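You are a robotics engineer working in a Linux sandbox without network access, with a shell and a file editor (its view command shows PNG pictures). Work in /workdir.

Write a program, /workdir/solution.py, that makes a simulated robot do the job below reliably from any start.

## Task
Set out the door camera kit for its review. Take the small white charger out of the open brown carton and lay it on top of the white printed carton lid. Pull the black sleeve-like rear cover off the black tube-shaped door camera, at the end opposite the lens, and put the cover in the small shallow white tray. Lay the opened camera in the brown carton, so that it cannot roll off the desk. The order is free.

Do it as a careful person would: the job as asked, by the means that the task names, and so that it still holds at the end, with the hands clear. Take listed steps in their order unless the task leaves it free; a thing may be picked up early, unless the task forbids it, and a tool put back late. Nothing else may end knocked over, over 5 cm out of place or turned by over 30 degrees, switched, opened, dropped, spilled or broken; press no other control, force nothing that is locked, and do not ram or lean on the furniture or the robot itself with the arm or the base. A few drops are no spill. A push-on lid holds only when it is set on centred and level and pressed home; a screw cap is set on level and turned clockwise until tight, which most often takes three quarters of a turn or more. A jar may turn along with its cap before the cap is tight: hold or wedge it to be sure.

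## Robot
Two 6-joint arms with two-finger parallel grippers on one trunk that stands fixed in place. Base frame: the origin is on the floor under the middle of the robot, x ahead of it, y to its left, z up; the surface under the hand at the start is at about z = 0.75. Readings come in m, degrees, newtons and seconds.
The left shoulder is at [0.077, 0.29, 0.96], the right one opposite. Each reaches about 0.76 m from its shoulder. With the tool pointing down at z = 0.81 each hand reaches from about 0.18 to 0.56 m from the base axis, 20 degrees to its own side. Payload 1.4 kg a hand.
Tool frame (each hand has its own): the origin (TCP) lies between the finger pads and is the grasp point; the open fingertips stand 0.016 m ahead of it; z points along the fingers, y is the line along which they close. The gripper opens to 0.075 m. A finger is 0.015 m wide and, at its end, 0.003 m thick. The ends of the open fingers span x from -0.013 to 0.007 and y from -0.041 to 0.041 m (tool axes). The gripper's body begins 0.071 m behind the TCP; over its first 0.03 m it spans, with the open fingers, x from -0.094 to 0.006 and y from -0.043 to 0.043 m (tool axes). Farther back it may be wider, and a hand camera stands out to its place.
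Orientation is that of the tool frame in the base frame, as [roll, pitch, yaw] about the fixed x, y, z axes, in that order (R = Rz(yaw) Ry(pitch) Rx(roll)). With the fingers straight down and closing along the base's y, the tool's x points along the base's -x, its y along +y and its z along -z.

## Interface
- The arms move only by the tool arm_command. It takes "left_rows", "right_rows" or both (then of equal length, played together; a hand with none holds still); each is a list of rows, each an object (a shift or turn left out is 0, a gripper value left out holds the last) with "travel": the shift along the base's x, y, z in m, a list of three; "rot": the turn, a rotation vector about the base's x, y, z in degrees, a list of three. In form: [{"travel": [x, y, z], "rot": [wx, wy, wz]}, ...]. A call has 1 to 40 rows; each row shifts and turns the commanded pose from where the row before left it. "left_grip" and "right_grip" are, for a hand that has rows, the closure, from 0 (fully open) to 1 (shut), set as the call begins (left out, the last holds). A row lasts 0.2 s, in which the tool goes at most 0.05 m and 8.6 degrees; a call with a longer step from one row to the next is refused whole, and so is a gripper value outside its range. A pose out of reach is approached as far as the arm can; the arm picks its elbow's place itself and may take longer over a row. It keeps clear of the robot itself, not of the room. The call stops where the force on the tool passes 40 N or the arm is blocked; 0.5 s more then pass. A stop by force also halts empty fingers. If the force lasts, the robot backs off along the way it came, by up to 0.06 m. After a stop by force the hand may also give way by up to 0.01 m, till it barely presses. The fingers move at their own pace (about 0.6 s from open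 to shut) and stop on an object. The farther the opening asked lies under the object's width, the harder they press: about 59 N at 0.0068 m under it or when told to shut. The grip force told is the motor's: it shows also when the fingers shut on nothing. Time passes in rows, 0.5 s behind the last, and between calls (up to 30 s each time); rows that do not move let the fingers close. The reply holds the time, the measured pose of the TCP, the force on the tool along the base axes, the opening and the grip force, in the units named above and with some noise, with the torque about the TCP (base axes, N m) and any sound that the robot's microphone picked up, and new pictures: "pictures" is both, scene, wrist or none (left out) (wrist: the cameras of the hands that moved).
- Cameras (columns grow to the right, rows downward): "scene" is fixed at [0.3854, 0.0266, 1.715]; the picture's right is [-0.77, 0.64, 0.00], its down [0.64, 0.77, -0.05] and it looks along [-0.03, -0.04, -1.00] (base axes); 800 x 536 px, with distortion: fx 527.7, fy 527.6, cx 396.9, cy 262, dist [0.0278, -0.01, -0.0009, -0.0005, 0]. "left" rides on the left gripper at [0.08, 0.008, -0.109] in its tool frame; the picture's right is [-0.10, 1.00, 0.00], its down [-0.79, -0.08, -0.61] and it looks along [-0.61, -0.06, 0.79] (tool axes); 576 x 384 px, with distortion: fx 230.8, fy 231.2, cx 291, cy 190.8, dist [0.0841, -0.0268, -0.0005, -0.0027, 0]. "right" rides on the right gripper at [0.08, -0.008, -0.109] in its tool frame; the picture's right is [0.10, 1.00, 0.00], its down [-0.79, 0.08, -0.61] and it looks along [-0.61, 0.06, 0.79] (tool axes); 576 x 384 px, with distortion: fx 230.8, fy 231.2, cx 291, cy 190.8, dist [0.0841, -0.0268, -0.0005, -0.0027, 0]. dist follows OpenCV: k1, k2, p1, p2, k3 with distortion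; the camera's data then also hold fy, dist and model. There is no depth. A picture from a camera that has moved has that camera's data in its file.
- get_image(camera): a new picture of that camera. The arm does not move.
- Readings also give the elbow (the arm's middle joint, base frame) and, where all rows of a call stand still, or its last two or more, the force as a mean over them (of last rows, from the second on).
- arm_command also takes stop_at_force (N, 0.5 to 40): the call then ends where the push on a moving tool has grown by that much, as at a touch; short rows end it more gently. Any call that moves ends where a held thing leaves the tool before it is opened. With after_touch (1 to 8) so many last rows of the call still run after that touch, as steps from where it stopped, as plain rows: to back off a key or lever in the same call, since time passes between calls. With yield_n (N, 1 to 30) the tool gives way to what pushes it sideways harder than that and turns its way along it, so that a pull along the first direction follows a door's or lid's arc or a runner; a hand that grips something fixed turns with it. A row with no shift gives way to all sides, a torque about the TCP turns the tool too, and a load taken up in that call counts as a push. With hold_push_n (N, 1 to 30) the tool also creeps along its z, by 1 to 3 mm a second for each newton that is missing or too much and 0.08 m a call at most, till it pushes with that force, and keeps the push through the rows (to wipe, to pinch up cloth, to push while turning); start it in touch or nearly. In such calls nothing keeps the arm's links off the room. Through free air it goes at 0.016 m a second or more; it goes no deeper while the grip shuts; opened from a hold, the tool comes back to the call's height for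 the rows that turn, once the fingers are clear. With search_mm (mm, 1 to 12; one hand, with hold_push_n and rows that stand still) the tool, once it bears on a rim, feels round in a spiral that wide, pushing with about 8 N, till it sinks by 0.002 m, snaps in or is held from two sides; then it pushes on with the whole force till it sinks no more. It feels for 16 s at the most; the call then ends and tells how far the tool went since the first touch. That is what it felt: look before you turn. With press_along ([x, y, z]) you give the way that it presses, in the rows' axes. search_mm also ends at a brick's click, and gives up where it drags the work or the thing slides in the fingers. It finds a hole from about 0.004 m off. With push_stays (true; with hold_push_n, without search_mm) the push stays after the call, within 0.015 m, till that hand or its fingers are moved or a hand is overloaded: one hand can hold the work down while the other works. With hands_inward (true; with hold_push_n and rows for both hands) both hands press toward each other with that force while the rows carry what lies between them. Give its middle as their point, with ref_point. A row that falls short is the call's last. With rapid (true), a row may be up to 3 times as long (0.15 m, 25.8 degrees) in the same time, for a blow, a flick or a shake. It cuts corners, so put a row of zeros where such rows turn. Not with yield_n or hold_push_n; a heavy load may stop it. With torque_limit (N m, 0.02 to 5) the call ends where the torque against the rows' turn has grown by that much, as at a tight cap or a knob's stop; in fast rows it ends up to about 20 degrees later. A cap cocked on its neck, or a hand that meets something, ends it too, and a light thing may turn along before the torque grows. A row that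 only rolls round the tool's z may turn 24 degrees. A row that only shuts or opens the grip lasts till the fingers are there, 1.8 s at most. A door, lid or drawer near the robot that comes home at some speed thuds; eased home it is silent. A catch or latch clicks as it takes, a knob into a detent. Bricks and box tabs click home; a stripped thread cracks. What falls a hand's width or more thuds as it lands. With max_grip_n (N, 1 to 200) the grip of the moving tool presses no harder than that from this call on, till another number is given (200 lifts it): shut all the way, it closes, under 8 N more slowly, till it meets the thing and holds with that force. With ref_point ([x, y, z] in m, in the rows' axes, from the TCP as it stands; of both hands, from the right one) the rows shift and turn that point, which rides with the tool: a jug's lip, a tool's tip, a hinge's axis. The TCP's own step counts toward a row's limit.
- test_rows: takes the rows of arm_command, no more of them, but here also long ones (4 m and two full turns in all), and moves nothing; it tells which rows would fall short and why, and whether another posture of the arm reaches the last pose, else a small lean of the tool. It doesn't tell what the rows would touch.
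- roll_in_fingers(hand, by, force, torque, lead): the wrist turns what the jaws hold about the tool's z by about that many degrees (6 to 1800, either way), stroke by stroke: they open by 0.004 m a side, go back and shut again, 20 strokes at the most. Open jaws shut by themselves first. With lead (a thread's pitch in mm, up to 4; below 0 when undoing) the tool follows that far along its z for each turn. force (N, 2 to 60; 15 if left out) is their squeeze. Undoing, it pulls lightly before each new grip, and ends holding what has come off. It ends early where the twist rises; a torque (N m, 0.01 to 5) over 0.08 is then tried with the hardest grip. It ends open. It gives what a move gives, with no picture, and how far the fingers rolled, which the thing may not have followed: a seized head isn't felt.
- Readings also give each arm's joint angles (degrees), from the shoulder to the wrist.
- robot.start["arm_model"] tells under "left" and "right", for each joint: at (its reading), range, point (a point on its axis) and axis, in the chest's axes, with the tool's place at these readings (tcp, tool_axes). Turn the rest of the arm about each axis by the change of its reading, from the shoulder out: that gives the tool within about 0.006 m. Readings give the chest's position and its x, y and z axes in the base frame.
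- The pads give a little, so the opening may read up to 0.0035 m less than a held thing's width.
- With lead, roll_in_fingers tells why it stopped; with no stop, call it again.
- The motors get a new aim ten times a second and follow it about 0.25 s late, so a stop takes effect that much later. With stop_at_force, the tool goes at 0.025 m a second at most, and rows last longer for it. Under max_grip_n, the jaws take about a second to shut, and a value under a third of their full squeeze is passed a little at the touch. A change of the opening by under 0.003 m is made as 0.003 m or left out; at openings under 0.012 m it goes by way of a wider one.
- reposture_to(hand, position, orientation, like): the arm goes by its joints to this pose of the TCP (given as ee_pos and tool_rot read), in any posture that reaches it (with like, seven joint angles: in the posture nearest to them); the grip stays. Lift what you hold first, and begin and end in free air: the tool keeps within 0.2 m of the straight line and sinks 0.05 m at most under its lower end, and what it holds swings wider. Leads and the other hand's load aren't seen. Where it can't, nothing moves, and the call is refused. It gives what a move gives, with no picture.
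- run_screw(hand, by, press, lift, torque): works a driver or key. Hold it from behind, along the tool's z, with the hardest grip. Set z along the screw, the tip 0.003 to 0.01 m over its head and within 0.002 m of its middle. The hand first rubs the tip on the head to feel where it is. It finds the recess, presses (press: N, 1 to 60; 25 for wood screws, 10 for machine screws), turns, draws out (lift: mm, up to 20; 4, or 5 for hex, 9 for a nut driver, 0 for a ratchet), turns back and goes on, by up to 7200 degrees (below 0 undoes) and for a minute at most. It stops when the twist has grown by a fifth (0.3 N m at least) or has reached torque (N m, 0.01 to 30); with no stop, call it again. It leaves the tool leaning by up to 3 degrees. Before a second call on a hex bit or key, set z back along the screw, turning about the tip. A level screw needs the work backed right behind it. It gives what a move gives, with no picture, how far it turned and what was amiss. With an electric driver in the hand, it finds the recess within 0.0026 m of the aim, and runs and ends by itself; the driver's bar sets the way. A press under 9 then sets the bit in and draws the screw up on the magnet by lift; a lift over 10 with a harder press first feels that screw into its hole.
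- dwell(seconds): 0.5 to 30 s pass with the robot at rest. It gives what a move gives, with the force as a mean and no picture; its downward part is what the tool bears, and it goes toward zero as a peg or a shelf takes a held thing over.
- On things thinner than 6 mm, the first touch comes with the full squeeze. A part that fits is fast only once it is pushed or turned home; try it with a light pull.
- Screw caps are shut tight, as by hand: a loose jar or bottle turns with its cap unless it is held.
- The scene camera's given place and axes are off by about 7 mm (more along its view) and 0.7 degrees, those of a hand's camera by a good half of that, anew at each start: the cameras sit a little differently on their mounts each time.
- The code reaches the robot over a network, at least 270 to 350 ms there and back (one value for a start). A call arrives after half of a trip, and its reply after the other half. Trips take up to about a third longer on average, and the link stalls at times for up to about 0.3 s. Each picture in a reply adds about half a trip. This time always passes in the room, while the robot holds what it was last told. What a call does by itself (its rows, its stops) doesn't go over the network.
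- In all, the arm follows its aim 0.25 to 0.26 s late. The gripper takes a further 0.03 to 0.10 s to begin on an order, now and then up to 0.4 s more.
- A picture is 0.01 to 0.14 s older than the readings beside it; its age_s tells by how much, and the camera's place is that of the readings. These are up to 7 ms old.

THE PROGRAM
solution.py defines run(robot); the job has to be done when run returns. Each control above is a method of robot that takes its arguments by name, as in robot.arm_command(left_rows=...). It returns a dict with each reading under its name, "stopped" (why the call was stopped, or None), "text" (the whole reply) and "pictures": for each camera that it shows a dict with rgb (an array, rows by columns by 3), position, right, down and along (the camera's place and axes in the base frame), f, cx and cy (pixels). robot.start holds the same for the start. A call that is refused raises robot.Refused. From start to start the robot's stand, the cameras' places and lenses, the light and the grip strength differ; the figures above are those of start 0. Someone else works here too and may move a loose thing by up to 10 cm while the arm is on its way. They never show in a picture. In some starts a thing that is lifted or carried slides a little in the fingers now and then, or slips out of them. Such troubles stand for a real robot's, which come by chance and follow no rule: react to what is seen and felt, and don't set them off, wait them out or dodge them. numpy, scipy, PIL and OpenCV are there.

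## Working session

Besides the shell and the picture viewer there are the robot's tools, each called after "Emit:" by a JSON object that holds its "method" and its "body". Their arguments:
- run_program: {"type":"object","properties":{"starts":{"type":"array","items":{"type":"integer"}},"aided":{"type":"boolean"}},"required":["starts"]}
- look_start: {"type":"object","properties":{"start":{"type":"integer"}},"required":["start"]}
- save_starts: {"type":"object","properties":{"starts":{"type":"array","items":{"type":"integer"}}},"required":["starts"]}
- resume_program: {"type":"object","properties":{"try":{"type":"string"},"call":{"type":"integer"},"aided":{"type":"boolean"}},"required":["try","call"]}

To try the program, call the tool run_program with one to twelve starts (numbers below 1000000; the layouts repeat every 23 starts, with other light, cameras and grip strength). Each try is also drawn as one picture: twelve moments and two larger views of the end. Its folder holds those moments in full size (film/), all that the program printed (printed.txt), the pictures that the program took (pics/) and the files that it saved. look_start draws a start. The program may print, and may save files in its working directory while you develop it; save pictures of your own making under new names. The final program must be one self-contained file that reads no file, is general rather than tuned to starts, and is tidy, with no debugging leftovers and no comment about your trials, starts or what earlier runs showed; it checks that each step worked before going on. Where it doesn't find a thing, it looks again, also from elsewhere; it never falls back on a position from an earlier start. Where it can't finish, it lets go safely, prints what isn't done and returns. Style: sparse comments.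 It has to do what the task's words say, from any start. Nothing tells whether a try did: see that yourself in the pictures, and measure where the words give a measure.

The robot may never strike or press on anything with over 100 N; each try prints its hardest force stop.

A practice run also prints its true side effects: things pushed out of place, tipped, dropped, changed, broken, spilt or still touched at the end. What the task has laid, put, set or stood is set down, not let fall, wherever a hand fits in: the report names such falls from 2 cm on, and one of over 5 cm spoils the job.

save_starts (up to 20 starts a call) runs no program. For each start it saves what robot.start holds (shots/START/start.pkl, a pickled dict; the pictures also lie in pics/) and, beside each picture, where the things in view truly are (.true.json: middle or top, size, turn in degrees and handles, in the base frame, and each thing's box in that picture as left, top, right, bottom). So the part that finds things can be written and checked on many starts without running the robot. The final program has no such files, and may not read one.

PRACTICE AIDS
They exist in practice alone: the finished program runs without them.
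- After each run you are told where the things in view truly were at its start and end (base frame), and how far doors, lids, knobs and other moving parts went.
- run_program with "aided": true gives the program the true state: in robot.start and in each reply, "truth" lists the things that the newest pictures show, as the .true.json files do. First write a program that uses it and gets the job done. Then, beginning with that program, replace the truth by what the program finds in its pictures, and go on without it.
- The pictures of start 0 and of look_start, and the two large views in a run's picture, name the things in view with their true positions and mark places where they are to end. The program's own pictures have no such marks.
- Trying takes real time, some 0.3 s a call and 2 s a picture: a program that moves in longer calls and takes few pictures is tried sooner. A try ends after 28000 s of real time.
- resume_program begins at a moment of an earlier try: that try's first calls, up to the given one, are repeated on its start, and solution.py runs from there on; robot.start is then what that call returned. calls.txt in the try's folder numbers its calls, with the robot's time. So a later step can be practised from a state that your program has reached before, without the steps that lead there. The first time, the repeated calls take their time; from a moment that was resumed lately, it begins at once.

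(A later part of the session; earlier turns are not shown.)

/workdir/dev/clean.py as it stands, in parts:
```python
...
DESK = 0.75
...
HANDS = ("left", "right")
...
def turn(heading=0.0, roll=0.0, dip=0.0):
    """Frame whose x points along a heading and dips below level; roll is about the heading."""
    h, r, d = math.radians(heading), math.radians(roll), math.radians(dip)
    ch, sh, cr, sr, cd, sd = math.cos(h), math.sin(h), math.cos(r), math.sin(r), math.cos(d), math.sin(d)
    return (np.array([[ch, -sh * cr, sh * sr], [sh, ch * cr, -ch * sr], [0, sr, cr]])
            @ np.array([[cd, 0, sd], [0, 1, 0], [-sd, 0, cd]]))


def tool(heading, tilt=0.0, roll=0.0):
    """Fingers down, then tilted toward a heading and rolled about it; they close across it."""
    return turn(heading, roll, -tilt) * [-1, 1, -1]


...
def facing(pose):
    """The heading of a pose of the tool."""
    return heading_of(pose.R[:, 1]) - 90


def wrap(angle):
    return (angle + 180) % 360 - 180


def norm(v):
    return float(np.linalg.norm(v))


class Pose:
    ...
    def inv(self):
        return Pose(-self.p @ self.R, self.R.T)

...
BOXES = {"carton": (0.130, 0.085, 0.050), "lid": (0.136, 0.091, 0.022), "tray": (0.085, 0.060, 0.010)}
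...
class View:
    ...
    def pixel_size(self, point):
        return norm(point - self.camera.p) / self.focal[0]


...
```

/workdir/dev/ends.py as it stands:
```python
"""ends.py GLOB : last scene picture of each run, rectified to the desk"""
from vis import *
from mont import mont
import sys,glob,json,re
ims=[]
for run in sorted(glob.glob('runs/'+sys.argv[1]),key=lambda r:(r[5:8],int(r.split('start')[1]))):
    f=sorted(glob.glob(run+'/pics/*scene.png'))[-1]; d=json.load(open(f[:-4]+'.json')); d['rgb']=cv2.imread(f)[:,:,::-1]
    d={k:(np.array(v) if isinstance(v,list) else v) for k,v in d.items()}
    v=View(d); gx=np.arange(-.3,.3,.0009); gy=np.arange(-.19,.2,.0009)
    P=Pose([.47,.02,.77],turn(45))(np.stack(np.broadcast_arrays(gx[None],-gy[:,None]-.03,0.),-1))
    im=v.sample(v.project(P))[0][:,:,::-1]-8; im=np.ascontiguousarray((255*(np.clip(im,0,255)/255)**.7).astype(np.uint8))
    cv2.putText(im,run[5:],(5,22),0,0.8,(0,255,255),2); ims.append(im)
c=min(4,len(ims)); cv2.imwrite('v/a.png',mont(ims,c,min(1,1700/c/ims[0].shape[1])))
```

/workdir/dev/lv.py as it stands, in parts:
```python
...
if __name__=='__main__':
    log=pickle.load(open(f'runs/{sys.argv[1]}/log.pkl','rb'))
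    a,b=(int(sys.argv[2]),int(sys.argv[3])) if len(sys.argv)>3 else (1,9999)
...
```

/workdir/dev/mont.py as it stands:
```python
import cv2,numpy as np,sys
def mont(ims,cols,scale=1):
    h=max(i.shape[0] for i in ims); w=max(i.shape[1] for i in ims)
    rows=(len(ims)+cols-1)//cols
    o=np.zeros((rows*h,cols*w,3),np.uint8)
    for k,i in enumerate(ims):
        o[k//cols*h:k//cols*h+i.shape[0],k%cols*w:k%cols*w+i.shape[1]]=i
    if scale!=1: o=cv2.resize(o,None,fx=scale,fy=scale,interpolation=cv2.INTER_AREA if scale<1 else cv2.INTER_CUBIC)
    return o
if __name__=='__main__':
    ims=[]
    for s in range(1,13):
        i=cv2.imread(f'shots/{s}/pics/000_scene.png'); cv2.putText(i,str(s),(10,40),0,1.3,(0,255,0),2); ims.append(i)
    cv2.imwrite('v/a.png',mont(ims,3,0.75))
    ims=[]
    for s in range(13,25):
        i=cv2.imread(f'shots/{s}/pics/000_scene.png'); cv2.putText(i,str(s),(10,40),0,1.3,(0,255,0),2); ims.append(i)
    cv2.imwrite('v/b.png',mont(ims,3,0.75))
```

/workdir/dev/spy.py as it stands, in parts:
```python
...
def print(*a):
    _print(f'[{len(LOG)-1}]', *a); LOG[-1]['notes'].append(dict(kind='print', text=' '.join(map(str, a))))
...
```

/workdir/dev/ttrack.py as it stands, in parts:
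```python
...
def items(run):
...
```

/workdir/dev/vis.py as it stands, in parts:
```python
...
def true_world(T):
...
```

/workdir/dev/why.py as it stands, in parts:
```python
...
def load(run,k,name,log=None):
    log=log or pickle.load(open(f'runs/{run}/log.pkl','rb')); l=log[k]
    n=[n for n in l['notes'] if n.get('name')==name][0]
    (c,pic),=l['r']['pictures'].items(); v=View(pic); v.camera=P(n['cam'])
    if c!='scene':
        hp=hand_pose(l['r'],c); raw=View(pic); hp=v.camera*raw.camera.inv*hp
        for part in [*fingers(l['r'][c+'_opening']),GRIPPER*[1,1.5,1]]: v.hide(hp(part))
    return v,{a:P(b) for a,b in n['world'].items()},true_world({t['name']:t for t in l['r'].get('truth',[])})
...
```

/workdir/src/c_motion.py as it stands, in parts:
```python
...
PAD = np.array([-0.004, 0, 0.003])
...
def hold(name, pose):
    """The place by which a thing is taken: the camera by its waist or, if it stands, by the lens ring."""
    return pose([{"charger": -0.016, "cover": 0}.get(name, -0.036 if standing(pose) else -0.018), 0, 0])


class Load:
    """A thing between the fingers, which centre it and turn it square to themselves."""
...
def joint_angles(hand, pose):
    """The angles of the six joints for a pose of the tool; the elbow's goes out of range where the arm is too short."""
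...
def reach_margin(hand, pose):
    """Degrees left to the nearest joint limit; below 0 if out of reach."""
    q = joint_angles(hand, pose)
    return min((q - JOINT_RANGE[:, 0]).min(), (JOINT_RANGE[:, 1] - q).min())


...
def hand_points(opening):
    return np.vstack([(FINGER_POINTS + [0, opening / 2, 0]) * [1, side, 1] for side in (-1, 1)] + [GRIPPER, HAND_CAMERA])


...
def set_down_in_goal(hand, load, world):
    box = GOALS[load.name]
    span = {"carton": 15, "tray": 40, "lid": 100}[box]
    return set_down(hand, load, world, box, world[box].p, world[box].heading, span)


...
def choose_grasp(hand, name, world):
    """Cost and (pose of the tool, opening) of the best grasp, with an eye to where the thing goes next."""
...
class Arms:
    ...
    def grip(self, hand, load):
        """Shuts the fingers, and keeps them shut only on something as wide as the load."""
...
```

Emit:
{"method": "run_program", "body": {"starts": [47,53,54,55,56,57,58,59], "aided": true}}

```text
start 47: the program ran to its end; ended at 200 s after 82 calls; force stops 0; side effects: none; picture: runs/024_start47/film.png
truly, at the start (base frame, m): usb charger middle [0.539, 0.182, 0.779], turned -135.0 degrees; carton lid middle [0.29, -0.035, 0.761], turned -135.0 degrees; door camera middle [0.467, 0.052, 0.767], turned 131.0 degrees; camera carton middle [0.551, 0.171, 0.775], turned -135.0 degrees; fisheye lens middle [0.437, 0.023, 0.765], turned -19.0 degrees; focus ring middle [0.444, 0.03, 0.765], turned to 60.0 degrees (shut 0.0, open 120.0); camera antenna middle [0.441, 0.045, 0.757], turned to 0.9 degrees (shut 0.0, open 90.0); rear cover middle [0.485, 0.069, 0.769], turned 131.0 degrees; parts tray middle [0.587, -0.064, 0.755], turned -135.0 degrees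; power bank middle [0.294, -0.443, 0.761], turned -65.0 degrees
truly, at the end (base frame, m): usb charger middle [0.285, -0.043, 0.783], turned 135.0 degrees; carton lid middle [0.29, -0.035, 0.761], turned -135.0 degrees; door camera middle [0.563, 0.175, 0.769], turned 135.0 degrees; camera carton middle [0.548, 0.172, 0.775], turned -135.0 degrees; power bank button middle [0.277, -0.466, 0.773], slid to -0.0 (shut 0.0, open 0.002); power bank middle [0.294, -0.443, 0.761], turned -65.0 degrees; mains switch middle [0.301, -0.66, 0.795], turned to -11.0 degrees (shut -11.0, open 11.0); pen middle [0.142, -0.693, 0.755], turned -115.0 degrees; stubby screwdriver middle [0.191, -0.785, 0.766], turned -25.0 degrees; back leaf middle [0.568, -0.519, 0.81], turned to 28.0 degrees (shut 0.0, open 28.0); caution sign middle [0.569, -0.489, 0.81], turned 179.0 degrees; usb stick middle [0.283, -0.848, 0.754], turned -105.0 degrees
truly, parts that move: focus ring turns from 0 (shut) to 120 (open) degrees: 60 at the start, 58.2 to 60 on the way, 58.2 at the end; camera antenna turns from 0 (shut) to 90 (open) degrees: 0.9 at the start, 0.3 to 0.9 on the way, 0.9 at the end; mains switch turns from -11 (shut) to 11 (open) degrees: -11 at the start, -11 to -11 on the way, -11 at the end; back leaf turns from 0 (shut) to 28 (open) degrees: 28 at the start, 28 to 28 on the way, 28 at the end; left mouse button turns from 0 (shut) to 2 (open) degrees: -0 at the start, -0 to -0 on the way, -0 at the end; scroll wheel turns from 0 (shut) to 360 (open) degrees: -0 at the start, -0 to -0 on the way, -0 at the end; right mouse button turns from 0 (shut) to 2 (open) degrees: -0 at the start, -0 to -0 on the way, -0 at the end; power bank button slides from 0 (shut) to 2 (open) mm: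 -0 at the start, -0 to -0 on the way, -0 at the end
calls 83 cpu 21

start 53: the program ran to its end; ended at 188 s after 79 calls; force stops 0; side effects: none; picture: runs/024_start53/film.png
truly, at the start (base frame, m): usb charger middle [0.575, 0.217, 0.779], turned -135.0 degrees; carton lid middle [0.325, 0.0, 0.761], turned -135.0 degrees; door camera middle [0.503, 0.088, 0.767], turned 131.0 degrees; camera carton middle [0.586, 0.206, 0.775], turned -135.0 degrees; fisheye lens middle [0.472, 0.059, 0.765], turned -19.0 degrees; focus ring middle [0.479, 0.066, 0.765], turned to 60.0 degrees (shut 0.0, open 120.0); camera antenna middle [0.477, 0.08, 0.757], turned to 0.9 degrees (shut 0.0, open 90.0); rear cover middle [0.52, 0.105, 0.769], turned 131.0 degrees; power bank middle [0.329, -0.408, 0.761], turned -65.0 degrees; power bank button middle [0.312, -0.431, 0.773], slid to -0.0 (shut 0.0, open 0.002); parts tray middle [0.622, -0.028, 0.755], turned -135.0 degrees
truly, at the end (base frame, m): usb charger middle [0.319, -0.002, 0.783], turned 156.0 degrees; carton lid middle [0.323, 0.0, 0.761], turned -135.0 degrees; door camera middle [0.614, 0.203, 0.769], turned 129.0 degrees; camera carton middle [0.586, 0.206, 0.775], turned -135.0 degrees; power bank button middle [0.312, -0.431, 0.773], slid to -0.0 (shut 0.0, open 0.002); mains switch middle [0.337, -0.625, 0.795], turned to -11.0 degrees (shut -11.0, open 11.0); power bank middle [0.329, -0.408, 0.761], turned -65.0 degrees; pen middle [0.177, -0.658, 0.755], turned -115.0 degrees; stubby screwdriver middle [0.226, -0.749, 0.766], turned -25.0 degrees; usb stick middle [0.318, -0.813, 0.754], turned -105.0 degrees; back leaf middle [0.604, -0.484, 0.81], turned to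 28.0 degrees (shut 0.0, open 28.0); caution sign middle [0.604, -0.454, 0.81], turned 179.0 degrees
truly, parts that move: focus ring turns from 0 (shut) to 120 (open) degrees: 60 at the start, 59.9 to 60 on the way, 59.9 at the end; camera antenna turns from 0 (shut) to 90 (open) degrees: 0.9 at the start, 0.8 to 0.9 on the way, 0.9 at the end; power bank button slides from 0 (shut) to 2 (open) mm: -0 at the start, -0 to -0 on the way, -0 at the end; back leaf turns from 0 (shut) to 28 (open) degrees: 28 at the start, 28 to 28 on the way, 28 at the end; left mouse button turns from 0 (shut) to 2 (open) degrees: -0 at the start, -0 to -0 on the way, -0 at the end; scroll wheel turns from 0 (shut) to 360 (open) degrees: -0 at the start, -0 to -0 on the way, -0 at the end; right mouse button turns from 0 (shut) to 2 (open) degrees: -0 at the start, -0 to -0 on the way, -0 at the end; down arrow key slides from 0 (shut) to 2 (open) mm: -0 at the start, -0 to -0 on the way, -0 at the end
calls 80 cpu 20

start 54: the program ran to its end; ended at 183 s after 81 calls; force stops 0; side effects: none; picture: runs/024_start54/film.png
truly, at the start (base frame, m): usb charger middle [0.539, 0.182, 0.779], turned -135.0 degrees; carton lid middle [0.29, -0.035, 0.761], turned -135.0 degrees; door camera middle [0.467, 0.052, 0.767], turned 131.0 degrees; camera carton middle [0.551, 0.171, 0.775], turned -135.0 degrees; fisheye lens middle [0.437, 0.023, 0.765], turned -19.0 degrees; focus ring middle [0.444, 0.03, 0.765], turned to 60.0 degrees (shut 0.0, open 120.0); camera antenna middle [0.441, 0.045, 0.757], turned to 0.9 degrees (shut 0.0, open 90.0); rear cover middle [0.485, 0.069, 0.769], turned 131.0 degrees; parts tray middle [0.587, -0.064, 0.755],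 turned -135.0 degrees; power bank middle [0.294, -0.443, 0.761], turned -65.0 degrees
truly, at the end (base frame, m): usb charger middle [0.286, -0.042, 0.783], turned 149.0 degrees; carton lid middle [0.29, -0.035, 0.761], turned -135.0 degrees; door camera middle [0.56, 0.177, 0.769], turned 131.0 degrees; camera carton middle [0.549, 0.173, 0.775], turned -135.0 degrees; power bank button middle [0.277, -0.466, 0.773], slid to -0.0 (shut 0.0, open 0.002); power bank middle [0.294, -0.443, 0.761], turned -65.0 degrees; mains switch middle [0.301, -0.66, 0.795], turned to -11.0 degrees (shut -11.0, open 11.0); pen middle [0.142, -0.693, 0.755], turned -115.0 degrees; stubby screwdriver middle [0.191, -0.785, 0.766], turned -25.0 degrees; back leaf middle [0.568, -0.519, 0.81], turned to 28.0 degrees (shut 0.0, open 28.0); caution sign middle [0.569, -0.489, 0.81], turned 179.0 degrees; usb stick middle [0.283, -0.848, 0.754], turned -105.0 degrees
truly, parts that move: focus ring turns from 0 (shut) to 120 (open) degrees: 60 at the start, 58.1 to 60 on the way, 58.1 at the end; camera antenna turns from 0 (shut) to 90 (open) degrees: 0.9 at the start, 0.2 to 0.9 on the way, 0.9 at the end; mains switch turns from -11 (shut) to 11 (open) degrees: -11 at the start, -11 to -11 on the way, -11 at the end; back leaf turns from 0 (shut) to 28 (open) degrees: 28 at the start, 28 to 28 on the way, 28 at the end; left mouse button turns from 0 (shut) to 2 (open) degrees: -0 at the start, -0 to -0 on the way, -0 at the end; right mouse button turns from 0 (shut) to 2 (open) degrees: -0 at the start, -0 to -0 on the way, -0 at the end; down arrow key slides from 0 (shut) to 2 (open) mm: -0 at the start, -0 to -0 on the way, -0 at the end; right arrow key slides from 0 (shut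) to 2 (open) mm: -0 at the start, -0 to -0 on the way, -0 at the end
calls 82 cpu 17

start 55: the program ran to its end; ended at 189 s after 77 calls; force stops 0; side effects: none; picture: runs/024_start55/film.png
truly, at the start (base frame, m): usb charger middle [0.575, 0.217, 0.779], turned -135.0 degrees; carton lid middle [0.325, 0.0, 0.761], turned -135.0 degrees; door camera middle [0.503, 0.088, 0.767], turned 131.0 degrees; camera carton middle [0.586, 0.206, 0.775], turned -135.0 degrees; camera antenna middle [0.477, 0.08, 0.757], turned to 0.9 degrees (shut 0.0, open 90.0); focus ring middle [0.479, 0.066, 0.765], turned to 60.0 degrees (shut 0.0, open 120.0); fisheye lens middle [0.472, 0.059, 0.765], turned -19.0 degrees; rear cover middle [0.52, 0.105, 0.769], turned 131.0 degrees; parts tray middle [0.622, -0.028, 0.755], turned -135.0 degrees
truly, at the end (base frame, m): usb charger middle [0.319, -0.008, 0.783], turned 150.0 degrees; carton lid middle [0.325, 0.0, 0.761], turned -135.0 degrees; door camera middle [0.598, 0.21, 0.769], turned 134.0 degrees; camera carton middle [0.584, 0.207, 0.775], turned -134.0 degrees; mains switch middle [0.337, -0.625, 0.795], turned to -11.0 degrees (shut -11.0, open 11.0); power bank button middle [0.312, -0.431, 0.773], slid to -0.0 (shut 0.0, open 0.002); pen middle [0.177, -0.658, 0.755], turned -115.0 degrees; power bank middle [0.329, -0.408, 0.761], turned -65.0 degrees; stubby screwdriver middle [0.226, -0.749, 0.766], turned -25.0 degrees; usb stick middle [0.318, -0.813, 0.754], turned -105.0 degrees; back leaf middle [0.604, -0.484, 0.81], turned to 28.0 degrees (shut 0.0, open 28.0); caution sign middle [0.604, -0.454, 0.81], turned 179.0 degrees
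truly, parts that move: camera antenna turns from 0 (shut) to 90 (open) degrees: 0.9 at the start, 0.8 to 0.9 on the way, 0.9 at the end; focus ring turns from 0 (shut) to 120 (open) degrees: 60 at the start, 60 to 60.1 on the way, 60.1 at the end; mains switch turns from -11 (shut) to 11 (open) degrees: -11 at the start, -11 to -11 on the way, -11 at the end; power bank button slides from 0 (shut) to 2 (open) mm: -0 at the start, -0 to -0 on the way, -0 at the end; back leaf turns from 0 (shut) to 28 (open) degrees: 28 at the start, 28 to 28 on the way, 28 at the end; left mouse button turns from 0 (shut) to 2 (open) degrees: -0 at the start, -0 to -0 on the way, -0 at the end; scroll wheel turns from 0 (shut) to 360 (open) degrees: -0 at the start, -0 to -0 on the way, -0 at the end; right mouse button turns from 0 (shut) to 2 (open) degrees: -0 at the start, -0 to -0 on the way, -0 at the end
calls 78 cpu 18

start 56: the program ran to its end; ended at 264 s after 101 calls; force stops 0; side effects: none; picture: runs/024_start56/film.png
truly, at the start (base frame, m): usb charger middle [0.539, 0.182, 0.779], turned -135.0 degrees; carton lid middle [0.29, -0.035, 0.761], turned -135.0 degrees; door camera middle [0.467, 0.052, 0.767], turned 131.0 degrees; camera carton middle [0.551, 0.171, 0.775], turned -135.0 degrees; fisheye lens middle [0.437, 0.023, 0.765], turned -19.0 degrees; focus ring middle [0.444, 0.03, 0.765], turned to 60.0 degrees (shut 0.0, open 120.0); camera antenna middle [0.441, 0.045, 0.757], turned to 0.9 degrees (shut 0.0, open 90.0); rear cover middle [0.485, 0.069, 0.769], turned 131.0 degrees; parts tray middle [0.587, -0.064, 0.755], turned -135.0 degrees; power bank middle [0.294, -0.443, 0.761], turned -65.0 degrees
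truly, at the end (base frame, m): usb charger middle [0.287, -0.036, 0.783], turned 134.0 degrees; carton lid middle [0.29, -0.035, 0.761], turned -135.0 degrees; door camera middle [0.558, 0.181, 0.769], turned 134.0 degrees; camera carton middle [0.548, 0.174, 0.775], turned -135.0 degrees; power bank button middle [0.277, -0.466, 0.773], slid to -0.0 (shut 0.0, open 0.002); power bank middle [0.294, -0.443, 0.761], turned -65.0 degrees; mains switch middle [0.301, -0.66, 0.795], turned to -11.0 degrees (shut -11.0, open 11.0); pen middle [0.142, -0.693, 0.755], turned -115.0 degrees; stubby screwdriver middle [0.191, -0.785, 0.766], turned -25.0 degrees; back leaf middle [0.568, -0.519, 0.81], turned to 28.0 degrees (shut 0.0, open 28.0); caution sign middle [0.569, -0.489, 0.81], turned 179.0 degrees; usb stick middle [0.283, -0.848, 0.754], turned -105.0 degrees
truly, parts that move: focus ring turns from 0 (shut) to 120 (open) degrees: 60 at the start, 58.1 to 60 on the way, 58.1 at the end; camera antenna turns from 0 (shut) to 90 (open) degrees: 0.9 at the start, 0.2 to 1.1 on the way, 1.1 at the end; back leaf turns from 0 (shut) to 28 (open) degrees: 28 at the start, 28 to 28 on the way, 28 at the end; left mouse button turns from 0 (shut) to 2 (open) degrees: -0 at the start, -0 to -0 on the way, -0 at the end; scroll wheel turns from 0 (shut) to 360 (open) degrees: -0 at the start, -0 to -0 on the way, -0 at the end; right mouse button turns from 0 (shut) to 2 (open) degrees: -0 at the start, -0 to -0 on the way, -0 at the end; left arrow key slides from 0 (shut) to 2 (open) mm: -0 at the start, -0 to -0 on the way, -0 at the end; down arrow key slides from 0 (shut) to 2 (open) mm: -0 at the start, -0 to -0 on the way, -0 at the end
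calls 102 cpu 57

start 57: the program ran to its end; ended at 187 s after 79 calls; force stops 0; side effects: none; picture: runs/024_start57/film.png
truly, at the start (base frame, m): usb charger middle [0.575, 0.217, 0.779], turned -135.0 degrees; carton lid middle [0.325, 0.0, 0.761], turned -135.0 degrees; door camera middle [0.503, 0.088, 0.767], turned 131.0 degrees; camera carton middle [0.586, 0.206, 0.775], turned -135.0 degrees; fisheye lens middle [0.472, 0.059, 0.765], turned -19.0 degrees; focus ring middle [0.48, 0.066, 0.765], turned to 60.0 degrees (shut 0.0, open 120.0); camera antenna middle [0.477, 0.08, 0.757], turned to 0.9 degrees (shut 0.0, open 90.0); rear cover middle [0.521, 0.105, 0.769], turned 131.0 degrees; power bank middle [0.329, -0.408, 0.761], turned -65.0 degrees; power bank button middle [0.312, -0.431, 0.773], slid to -0.0 (shut 0.0, open 0.002); parts tray middle [0.622, -0.028, 0.755], turned -135.0 degrees
truly, at the end (base frame, m): usb charger middle [0.321, -0.008, 0.783], turned 150.0 degrees; carton lid middle [0.325, -0.001, 0.761], turned -135.0 degrees; door camera middle [0.596, 0.208, 0.769], turned 132.0 degrees; camera carton middle [0.585, 0.207, 0.775], turned -135.0 degrees; power bank button middle [0.312, -0.431, 0.773], slid to -0.0 (shut 0.0, open 0.002); mains switch middle [0.336, -0.625, 0.795], turned to -11.0 degrees (shut -11.0, open 11.0); power bank middle [0.329, -0.408, 0.761], turned -65.0 degrees; pen middle [0.177, -0.658, 0.755], turned -115.0 degrees; stubby screwdriver middle [0.226, -0.75, 0.766], turned -25.0 degrees; usb stick middle [0.318, -0.813, 0.754], turned -105.0 degrees; back leaf middle [0.604, -0.484, 0.81], turned to 28.0 degrees (shut 0.0, open 28.0); caution sign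 middle [0.604, -0.454, 0.81], turned 179.0 degrees
truly, parts that move: focus ring turns from 0 (shut) to 120 (open) degrees: 60 at the start, 60 to 60.1 on the way, 60 at the end; camera antenna turns from 0 (shut) to 90 (open) degrees: 0.9 at the start, 0.9 to 1.8 on the way, 0.9 at the end; power bank button slides from 0 (shut) to 2 (open) mm: -0 at the start, -0 to -0 on the way, -0 at the end; back leaf turns from 0 (shut) to 28 (open) degrees: 28 at the start, 28 to 28 on the way, 28 at the end; left mouse button turns from 0 (shut) to 2 (open) degrees: -0 at the start, -0 to -0 on the way, -0 at the end; right mouse button turns from 0 (shut) to 2 (open) degrees: -0 at the start, -0 to -0 on the way, -0 at the end; down arrow key slides from 0 (shut) to 2 (open) mm: -0 at the start, -0 to -0 on the way, -0 at the end; scroll wheel turns from 0 (shut) to 360 (open) degrees: -0 at the start, -0 to -0 on the way, -0 at the end
calls 80 cpu 16

start 58: the program ran to its end; ended at 190 s after 80 calls; force stops 0; side effects: none; picture: runs/024_start58/film.png
truly, at the start (base frame, m): usb charger middle [0.539, 0.182, 0.779], turned -135.0 degrees; carton lid middle [0.29, -0.035, 0.761], turned -135.0 degrees; door camera middle [0.467, 0.052, 0.767], turned 131.0 degrees; camera carton middle [0.551, 0.171, 0.775], turned -135.0 degrees; fisheye lens middle [0.437, 0.023, 0.765], turned -19.0 degrees; focus ring middle [0.444, 0.03, 0.765], turned to 60.0 degrees (shut 0.0, open 120.0); camera antenna middle [0.441, 0.045, 0.757], turned to 0.9 degrees (shut 0.0, open 90.0); rear cover middle [0.485, 0.069, 0.769], turned 131.0 degrees; parts tray middle [0.587, -0.064, 0.755], turned -135.0 degrees; power bank middle [0.294, -0.443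, 0.761], turned -65.0 degrees; power bank button middle [0.277, -0.467, 0.773], slid to -0.0 (shut 0.0, open 0.002); usb cable middle [0.651, -0.18, 0.755]; twist tie middle [0.659, -0.181, 0.756]; big usb plug middle [0.686, -0.167, 0.754], turned -64.0 degrees
truly, at the end (base frame, m): usb charger middle [0.282, -0.04, 0.783], turned 135.0 degrees; carton lid middle [0.29, -0.035, 0.761], turned -135.0 degrees; door camera middle [0.567, 0.165, 0.769], turned 136.0 degrees; camera carton middle [0.552, 0.166, 0.775], turned -132.0 degrees; power bank button middle [0.277, -0.467, 0.773], slid to -0.0 (shut 0.0, open 0.002); power bank middle [0.294, -0.443, 0.761], turned -65.0 degrees; mains switch middle [0.301, -0.66, 0.795], turned to -11.0 degrees (shut -11.0, open 11.0); pen middle [0.141, -0.693, 0.755], turned -115.0 degrees; stubby screwdriver middle [0.191, -0.785, 0.766], turned -25.0 degrees; back leaf middle [0.568, -0.519, 0.81], turned to 28.0 degrees (shut 0.0, open 28.0); caution sign middle [0.569, -0.489, 0.81], turned 179.0 degrees; usb stick middle [0.283, -0.849, 0.754], turned -105.0 degrees
truly, parts that move: focus ring turns from 0 (shut) to 120 (open) degrees: 60 at the start, 60 to 60 on the way, 60 at the end; camera antenna turns from 0 (shut) to 90 (open) degrees: 0.9 at the start, 0.6 to 1.2 on the way, 0.9 at the end; power bank button slides from 0 (shut) to 2 (open) mm: -0 at the start, -0 to -0 on the way, -0 at the end; mains switch turns from -11 (shut) to 11 (open) degrees: -11 at the start, -11 to -11 on the way, -11 at the end; back leaf turns from 0 (shut) to 28 (open) degrees: 28 at the start, 28 to 28 on the way, 28 at the end; left mouse button turns from 0 (shut) to 2 (open) degrees: -0 at the start, -0 to -0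 on the way, -0 at the end; right mouse button turns from 0 (shut) to 2 (open) degrees: -0 at the start, -0 to -0 on the way, -0 at the end; down arrow key slides from 0 (shut) to 2 (open) mm: -0 at the start, -0 to -0 on the way, -0 at the end
calls 81 cpu 20

start 59: the program ran to its end; ended at 196 s after 79 calls; force stops 0; side effects: none; picture: runs/024_start59/film.png
truly, at the start (base frame, m): usb charger middle [0.575, 0.217, 0.779], turned -135.0 degrees; carton lid middle [0.325, 0.0, 0.761], turned -135.0 degrees; door camera middle [0.503, 0.088, 0.767], turned 131.0 degrees; camera carton middle [0.586, 0.206, 0.775], turned -135.0 degrees; fisheye lens middle [0.472, 0.059, 0.765], turned -19.0 degrees; focus ring middle [0.48, 0.066, 0.765], turned to 60.0 degrees (shut 0.0, open 120.0); camera antenna middle [0.477, 0.08, 0.757], turned to 0.9 degrees (shut 0.0, open 90.0); rear cover middle [0.521, 0.105, 0.769], turned 131.0 degrees; power bank middle [0.329, -0.408, 0.761], turned -65.0 degrees; parts tray middle [0.622, -0.028, 0.755], turned -135.0 degrees; power bank button middle [0.312, -0.431, 0.773], slid to -0.0 (shut 0.0, open 0.002)
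truly, at the end (base frame, m): usb charger middle [0.324, -0.005, 0.783], turned 151.0 degrees; carton lid middle [0.326, -0.003, 0.761], turned -135.0 degrees; door camera middle [0.599, 0.213, 0.769], turned 131.0 degrees; camera carton middle [0.584, 0.207, 0.775], turned -135.0 degrees; power bank button middle [0.312, -0.431, 0.773], slid to -0.0 (shut 0.0, open 0.002); mains switch middle [0.336, -0.625, 0.795], turned to -11.0 degrees (shut -11.0, open 11.0); power bank middle [0.329, -0.408, 0.761], turned -65.0 degrees; pen middle [0.177, -0.658, 0.755], turned -115.0 degrees; stubby screwdriver middle [0.226, -0.75, 0.766], turned -25.0 degrees; usb stick middle [0.318, -0.813, 0.754], turned -105.0 degrees; back leaf middle [0.604, -0.484, 0.81], turned to 28.0 degrees (shut 0.0, open 28.0); caution sign middle [0.604, -0.454, 0.81], turned 179.0 degrees
truly, parts that move: focus ring turns from 0 (shut) to 120 (open) degrees: 60 at the start, 59.8 to 60.1 on the way, 59.8 at the end; camera antenna turns from 0 (shut) to 90 (open) degrees: 0.9 at the start, 0.8 to 0.9 on the way, 0.9 at the end; power bank button slides from 0 (shut) to 2 (open) mm: -0 at the start, -0 to -0 on the way, -0 at the end; back leaf turns from 0 (shut) to 28 (open) degrees: 28 at the start, 28 to 28 on the way, 28 at the end; mains switch turns from -11 (shut) to 11 (open) degrees: -11 at the start, -11 to -11 on the way, -11 at the end; left mouse button turns from 0 (shut) to 2 (open) degrees: -0 at the start, -0 to -0 on the way, -0 at the end; scroll wheel turns from 0 (shut) to 360 (open) degrees: -0 at the start, -0 to -0 on the way, -0 at the end; right mouse button turns from 0 (shut) to 2 (open) degrees: -0 at the start, -0 to -0 on the way, -0 at the end
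calls 80 cpu 27
```

```bash
cd /workdir && python3 dev/lv.py 024_start56 0 200 | cut -c1-300 | grep -B1 "hunt" | head -20; python3 dev/ends.py '02[34]*'
```

```text
(no output)
```

View /workdir/v/a.png

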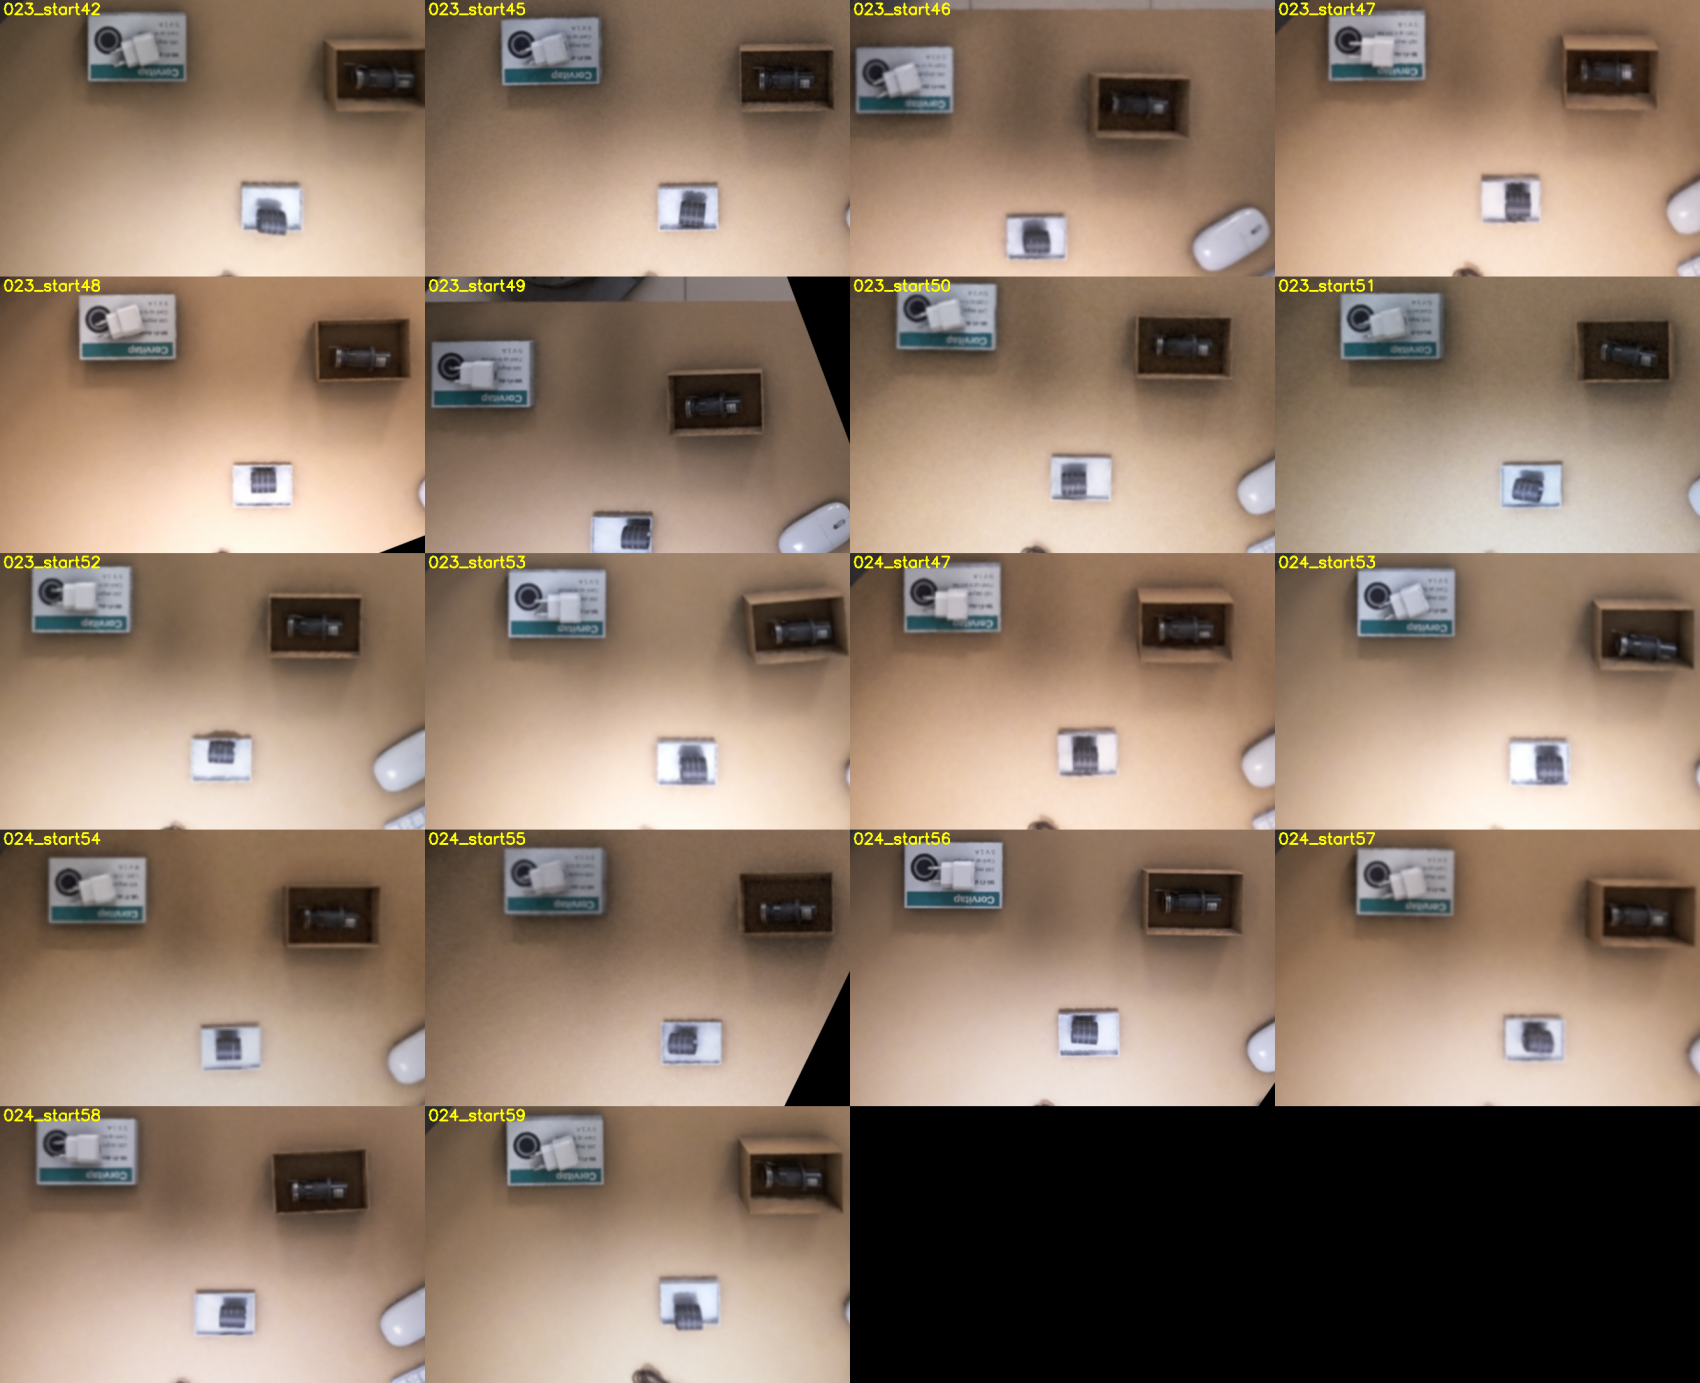

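```bash
cd /workdir && python3 dev/lv.py 024_start56 0 200 | cut -c1-230 | grep -v survey/view | tail -22; cat > dev/rep.py <<'EOF'
from vis import *
import pickle,sys,glob
for run in sorted(sum([glob.glob('runs/'+g) for g in sys.argv[1:]],[]),key=lambda r:(r[5:8],int(r.split('start')[1]))):
    try: log=pickle.load(open(run+'/log.pkl','rb'))
    except Exception: continue
    T={}; ev=[]
    for k,l in enumerate(log):
        T.update({t['name']:t for t in l['r'].get('truth',[])})
        if l['tag'].endswith('/grip') and l['tag'].startswith('pick'): ev.append(l['tag'][5:8])
        if 'hunt' in l['tag'] and 'H' not in ev[-1:]: ev.append('H')
        ev+=['!'+n['text'][15:45] for n in l['notes'] if n['kind']=='print']
    w=true_world(T); s=''
    for a,b,k in (('cover','tray','rear cover'),('charger','lid','usb charger'),('camera','carton','door camera')):
        if a in w and b in w: s+=f" {a[:3]}{np.round(w[b].inv(w[a].p)*1000).astype(int)}h{wrap(2*(w[a].heading-w[b].heading))/2:.0f}t{T[k]['tilt']}"
    print(run[5:].replace('start',''),len(log),s,ev if ev!=['cha','cam'] else '')
EOF
python3 dev/rep.py '02[2-4]*'
```

```text
4 pick:charger/plan_grasp/confirm/inspect:charger/view  |carton 0.62 d[ 3 5 -1] h-1 |charge 1.05 d[ 1 -2 1] h-2  
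7 pick:charger/follow/view  |charge 0.97 d[2 0 1] h-5  
9 pick:charger/follow/view  |charge 0.98 d[2 0 0] h-5  
16 pd:charger/line_up/confirm/inspect:lid/view  |lid 0.95 d[10 1 2] h-2  
19 pd:charger/line_up/view  |lid 0.92 d[ 8 2 -3] h-2  
26 pd:charger/inspect:charger/view  |lid 0.97 d[12 1 3] h-2 |charge 0.00 |onlid 1.00 d[ 7 -9 3] h179  
30 pick:camera/plan_grasp/confirm/inspect:camera/view  |camera 0.82 d[ 4 5 -5] h-4  
33 pick:camera/follow/view  |camera 0.71 d[ 5 0 -2] h-2  
35 pick:camera/follow/view  |camera 0.69 d[ 3 -1 -1] h-3  
47 pd:camera/inspect:camera/view  |camera 0.88 d[ 9 -1 -7] h-3  
51 pick:camera/plan_grasp/confirm/inspect:camera/view  |camera 0.87 d[ 8 -1 -9] h-2  
54 pick:camera/follow/view  |camera 0.74 d[ 5 -6 -4] h-1  
56 pick:camera/follow/view  |camera 0.78 d[ 5 -7 -3] h-2  
65 pull_cover/take_cover/view  |camera 0.84 d[ -5 -20 -2] h6  
67 pull_cover/take_cover/view  |camera 0.85 d[ -1 -21 -5] h-1  
71 pull_cover/shift   pop
74 pd:opened camera/line_up/confirm/inspect:carton/view  |carton 0.72 d[ 9 10 -5] h-2  
77 pd:opened camera/line_up/view  |carton 0.73 d[ 1 -1 0] h-2  
85 pd:opened camera/inspect:opened camera/view  |carton 0.65 d[-23 -14 14] h-3 |carton 0.72 d[-10 -2 14] h-2 |opened 0.73 d[-8 1 -2] h-3  
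88 pd:cover/line_up/confirm/inspect:tray/view  |tray 0.95 d[-12 -1 -6] h-2 |tray 0.95 d[-12 -1 -6] h-2  
91 pd:cover/line_up/view  |tray 0.92 d[-5 -3 -9] h-1  
99 pd:cover/inspect:cover/view  |tray 0.80 d[-12 -2 -5] h-2 |cover 0.83 d[-2 -4 -9] h-2  
022_39 81  cov[-7  1 17]h-3t90 cha[ 2  1 33]h2t90 cam[ 11 -15  19]h-4t87 
022_40 80  cov[-4  1 17]h2t90 cha[-8  6 33]h18t90 cam[ 10 -11  19]h-3t87 
022_41 80  cov[ 1 -4 17]h-5t90 cha[ 0 -1 33]h1t90 cam[ 10 -11  19]h-2t87 
022_42 223  cov[ 6 -3 17]h33t90 cha[-5 -2 33]h15t90 cam[ 16 -24  19]h-4t87 ['!the charger does not lie under', 'cha', 'cam', '!the camera slipped out.', 'cam', '!the camera slipped out.', 'cam', '!the cover slipped out.', '!the hands cannot get at the co', '!the hands cannot get at the co', '!the hands cannot get at the co', '!the hands cannot get at the co', '!the hands cannot get at the co', '!the hands cannot get at the co', '!the hands cannot get at the co', '!the hands cannot get at the co', '!the hands cannot get at the co', 'cov']
022_43 79  cov[-6  0 17]h2t90 cha[-5 -4 33]h13t90 cam[ 8  1 19]h2t87 
022_44 81  cov[ 8  1 17]h-4t90 cha[-4 -3 33]h-1t90 cam[ 15 -17  19]h-7t87 
023_42 76  cov[ -4 -13  17]h-6t90 cha[-5 -4 33]h17t90 cam[20 -8 19]h-2t87 
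023_45 77  cov[ 6 -4 17]h-7t90 cha[-6  1 33]h15t90 cam[10 -6 19]h-1t87 
023_46 79  cov[-2 -1 17]h1t90 cha[-12  -2  33]h18t90 cam[13  0 19]h-1t87 
023_47 226  cov[-49 150  16]h-4t90 cha[-8  1 33]h-3t90 cam[ 9 -3 19]h0t87 ['cha', 'cam', '!the camera slipped out.', 'cam', 'cov', '!the right hand did not get whe', '!the right hand did not get whe', '!the right hand did not get whe', '!the right hand did not get whe', '!the right hand did not get whe', '!the right hand did not get whe', '!the right hand did not get whe', '!the right hand did not get whe', '!the right hand did not get whe', '!the right hand did not get whe', '!the right hand did not get whe', '!the right hand did not get whe', '!the right hand did not get whe', '!the right hand did not get whe', '!the right hand did not get whe', '!the right hand did not get whe', '!the right hand did not get whe', '!the right hand did not get whe', '!the right hand did not get whe', '!the right hand did not get whe', '!the right hand did not get whe', '!the right hand did not get whe', '!the right hand did not get whe', '!the right hand did not get whe', '!the right hand did not get whe', '!the right hand did not get whe', '!the right hand did not get whe', '!the right hand did not get whe', '!the right hand did not get whe', '!the right hand did not get whe', '!the right hand did not get whe', '!the right hand did not get whe', '!the right hand did not get whe', '!the right hand did not get whe', '!the right hand did not get whe', '!the right hand did not get whe', '!the right hand did not get whe', '!the right hand did not get whe', '!the right hand did not get whe', '!the right hand did not get whe', '!the right hand did not get whe', '!the right hand did not get whe', '!the right hand did not get whe', '!the right hand did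 not get whe', '!the right hand did not get whe', '!the right hand did not get whe', '!the right hand did not get whe', '!the right hand did not get whe', '!the right hand did not get whe', '!the right hand did not get whe', '!the right hand did not get whe', '!over is not in or on the tray.']
023_48 80  cov[ 0  7 17]h1t90 cha[-11   2  33]h17t90 cam[ 12 -11  19]h-4t87 
023_49 79  cov[23  5 17]h-1t90 cha[-7  0 33]h-1t90 cam[ 5 -6 19]h4t87 
023_50 81  cov[-9 -4 17]h2t90 cha[-7 -1 33]h15t90 cam[13  0 19]h-0t87 
023_51 80  cov[-2 -4 17]h-8t90 cha[-4  0 33]h13t90 cam[13 -8 19]h-11t87 
023_52 81  cov[ 1 14 17]h-3t90 cha[-8  5 33]h1t90 cam[ 9 -4 19]h-1t87 
023_53 123  cov[ 8 -2 17]h0t90 cha[ 1 -1 33]h1t90 cam[ 21 -12  19]h-0t87 ['!the arm was stopped: stopped i', '!the arm was stopped: stopped i', 'cha', 'cam', '!the arm was stopped: stopped i', '!the arm was stopped: stopped i', '!the arm was stopped: stopped i', '!the arm was stopped: stopped i', '!the arm was stopped: stopped i']
024_47 83  cov[-4  0 17]h-1t90 cha[-9 -2 33]h-0t90 cam[13 -8 19]h1t87 
024_53 80  cov[12 -1 17]h-1t90 cha[-4  1 33]h21t90 cam[ 18 -22  19]h-5t87 
024_54 82  cov[-4  2 17]h-1t90 cha[-8 -2 33]h14t90 cam[11 -5 19]h-3t87 
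024_55 78  cov[-11   1  17]h-2t90 cha[-10  -1  33]h15t90 cam[12 -8 19]h-1t87 
024_56 102  cov[-8  6 17]h-4t90 cha[-3  1 33]h-1t90 cam[12 -2 19]h1t87 ['cha', 'cam', 'cam']
024_57 80  cov[ 0  3 17]h-3t90 cha[-8 -2 33]h15t90 cam[ 8 -7 19]h-0t87 
024_58 81  cov[13 -1 17]h-2t90 cha[-9  2 33]h-0t90 cam[  9 -12  19]h-1t87 
024_59 80  cov[ -5 -13  17]h-0t90 cha[-3  0 33]h16t90 cam[15 -6 19]h-2t87 
```

```bash
cd /workdir && cat > /tmp/s.py <<'EOF'
import sys; sys.path.insert(0,'dev')
from vis import *
import pickle
def P(t): return None if t is None else Pose(*t)
log=pickle.load(open('runs/024_start56/log.pkl','rb'))
for k in (28,30,49,51):
    n=[n for n in log[k]['notes'] if n.get('name')=='camera'][-1]; w={a:P(b) for a,b in n['world'].items()}; w['camera']=P(n['pose'])
    print(k,list(log[k]['r']['pictures']),{a:(np.round(b.p,3),round(b.heading)) for a,b in w.items()})
    for h in HANDS:
        c,o=choose_grasp(h,'camera',w)
        if o:
            L=Load('camera',w['camera'],o[0]); L2=Load('opened camera',w['camera'],o[0])
            print('  ',h,round(c,1),round(L.tilt),round(facing(o[0])),joint_angles(h,o[0]).round(),set_down_in_goal(h,L2,{b:w[b] for b in BOXES})[0])
for k in (38,39,40,41): r=log[k]['r']; print(k,log[k]['tag'],[(r[h+'_opening'],r[h+'_ee_pos']) for h in HANDS])
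EOF
python3 /tmp/s.py
```

```text
28 ['scene'] {'carton': (array([0.554, 0.186, 0.759]), 44), 'lid': (array([ 0.293, -0.02 ,  0.76 ]), 45), 'tray': (array([ 0.588, -0.048,  0.764]), 45), 'camera': (array([0.473, 0.067, 0.767]), 42), 'charger': (array([ 0.297, -0.021,  0.793]), 45)}
   left 1.7 17 42 [ 34.  52.  77.  46. 109. -75.] 0.024764248949479456
   right 16.7 17 42 [42. 60. 62. 38. 90.  0.] 30
30 ['left'] {'carton': (array([0.554, 0.186, 0.759]), 44), 'lid': (array([ 0.293, -0.02 ,  0.76 ]), 45), 'tray': (array([ 0.588, -0.048,  0.764]), 45), 'camera': (array([0.471, 0.057, 0.762]), 40), 'charger': (array([ 0.297, -0.021,  0.793]), 45)}
   left 1.6 16 40 [ 35.  53.  76.  46. 109. -74.] 0.006805688412981919
   right 16.6 16 40 [41. 59. 66. 35. 90.  1.] 30
49 ['scene'] {'carton': (array([0.554, 0.186, 0.759]), 44), 'lid': (array([ 0.293, -0.02 ,  0.76 ]), 45), 'tray': (array([ 0.588, -0.048,  0.764]), 45), 'charger': (array([ 0.298, -0.021,  0.793]), 45), 'camera': (array([0.459, 0.007, 0.756]), -37)}
   left 0.6 27 -37 [ 36.  43. 102.   6.  90.   1.] 0.0133297596161132
   right 15.6 27 -37 [45. 60. 65. 50. 60. 81.] 19.240040550822666
51 ['left'] {'carton': (array([0.554, 0.186, 0.759]), 44), 'lid': (array([ 0.293, -0.02 ,  0.76 ]), 45), 'tray': (array([ 0.588, -0.048,  0.764]), 45), 'charger': (array([ 0.298, -0.021,  0.793]), 45), 'camera': (array([ 0.46 , -0.006,  0.758]), -38)}
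   left 0.7 26 -38 [37. 44. 99.  7. 90.  0.] 0.09543120661186422
   right 15.6 26 -38 [44. 58. 69. 48. 60. 80.] 20.92040593414998
38 pick:camera/grip [(0.0232, [0.4502, 0.0386, 0.7692]), (0.075, [0.2385, -0.4997, 0.9804])]
39 put_down:camera/travel [(0.023, [0.4444, 0.0085, 0.8344]), (0.075, [0.2385, -0.4997, 0.9804])]
40 put_down:camera/settle [(0.023, [0.441, 0.0076, 0.8277]), (0.075, [0.2385, -0.4997, 0.9804])]
41 put_down:camera/lay/settle [(0.023, [0.4409, 0.0071, 0.8013]), (0.075, [0.2385, -0.4997, 0.9804])]
```

```bash
cd /workdir && cat > /tmp/s.py <<'EOF'
import sys; sys.path.insert(0,'dev')
from vis import *
import pickle,glob
from scipy.spatial.distance import cdist
PP=Pose([0.46, -0.06, 0.85], turn(-100, 18, -14))
cam=Pose([.45,.05,.767],turn(40,0,-3))
for t in range(5,65,5):
    R=tool(40,t); g=Pose(hold('camera',cam)-R@PAD,R); L=Load('camera',cam,g)
    left=PP*L.grip.inv; cover=PP*Pose([0.024,0,0]); right=cover*Pose([0.009,0,-0.002],tool(180,98-L.tilt))
    print(round(L.tilt),'margins',round(reach_margin('left',left)),[round(reach_margin('right',right+d*cover.R[:,0])) for d in (0,.085)],'gap',round(cdist(left(hand_points(.023)),right(hand_points(.064))).min()*1000),'low',round(left(hand_points(.023))[:,2].min(),3),round(right(hand_points(.064))[:,2].min(),3))
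d=[]
for run in sorted(glob.glob('runs/0[12]*')):
    try: log=pickle.load(open(run+'/log.pkl','rb'))
    except Exception: continue
    v=View(log[0]['r']['pictures']['scene']); p=np.array([.5,0,DESK]); d.append((norm(v.camera.p-p),v.pixel_size(p)*1000))
d=np.array(d); print(np.percentile(d,[0,10,50,90,100],axis=0).round(2).T)
EOF
python3 /tmp/s.py
```

```text
2 margins 51 [21, 9] gap 20 low 0.827 0.764
7 margins 55 [25, 14] gap 22 low 0.826 0.774
12 margins 57 [30, 20] gap 23 low 0.826 0.784
17 margins 56 [35, 26] gap 26 low 0.826 0.795
22 margins 55 [40, 31] gap 27 low 0.825 0.806
27 margins 55 [46, 37] gap 27 low 0.825 0.818
32 margins 53 [50, 43] gap 26 low 0.825 0.829
37 margins 47 [53, 47] gap 24 low 0.821 0.83
42 margins 42 [55, 48] gap 24 low 0.809 0.829
47 margins 36 [58, 50] gap 23 low 0.797 0.829
52 margins 31 [61, 52] gap 23 low 0.785 0.829
57 margins 26 [65, 55] gap 24 low 0.774 0.829
[[0.93 0.95 1.01 1.07 1.42]
 [1.28 1.42 1.77 2.09 2.53]]
```

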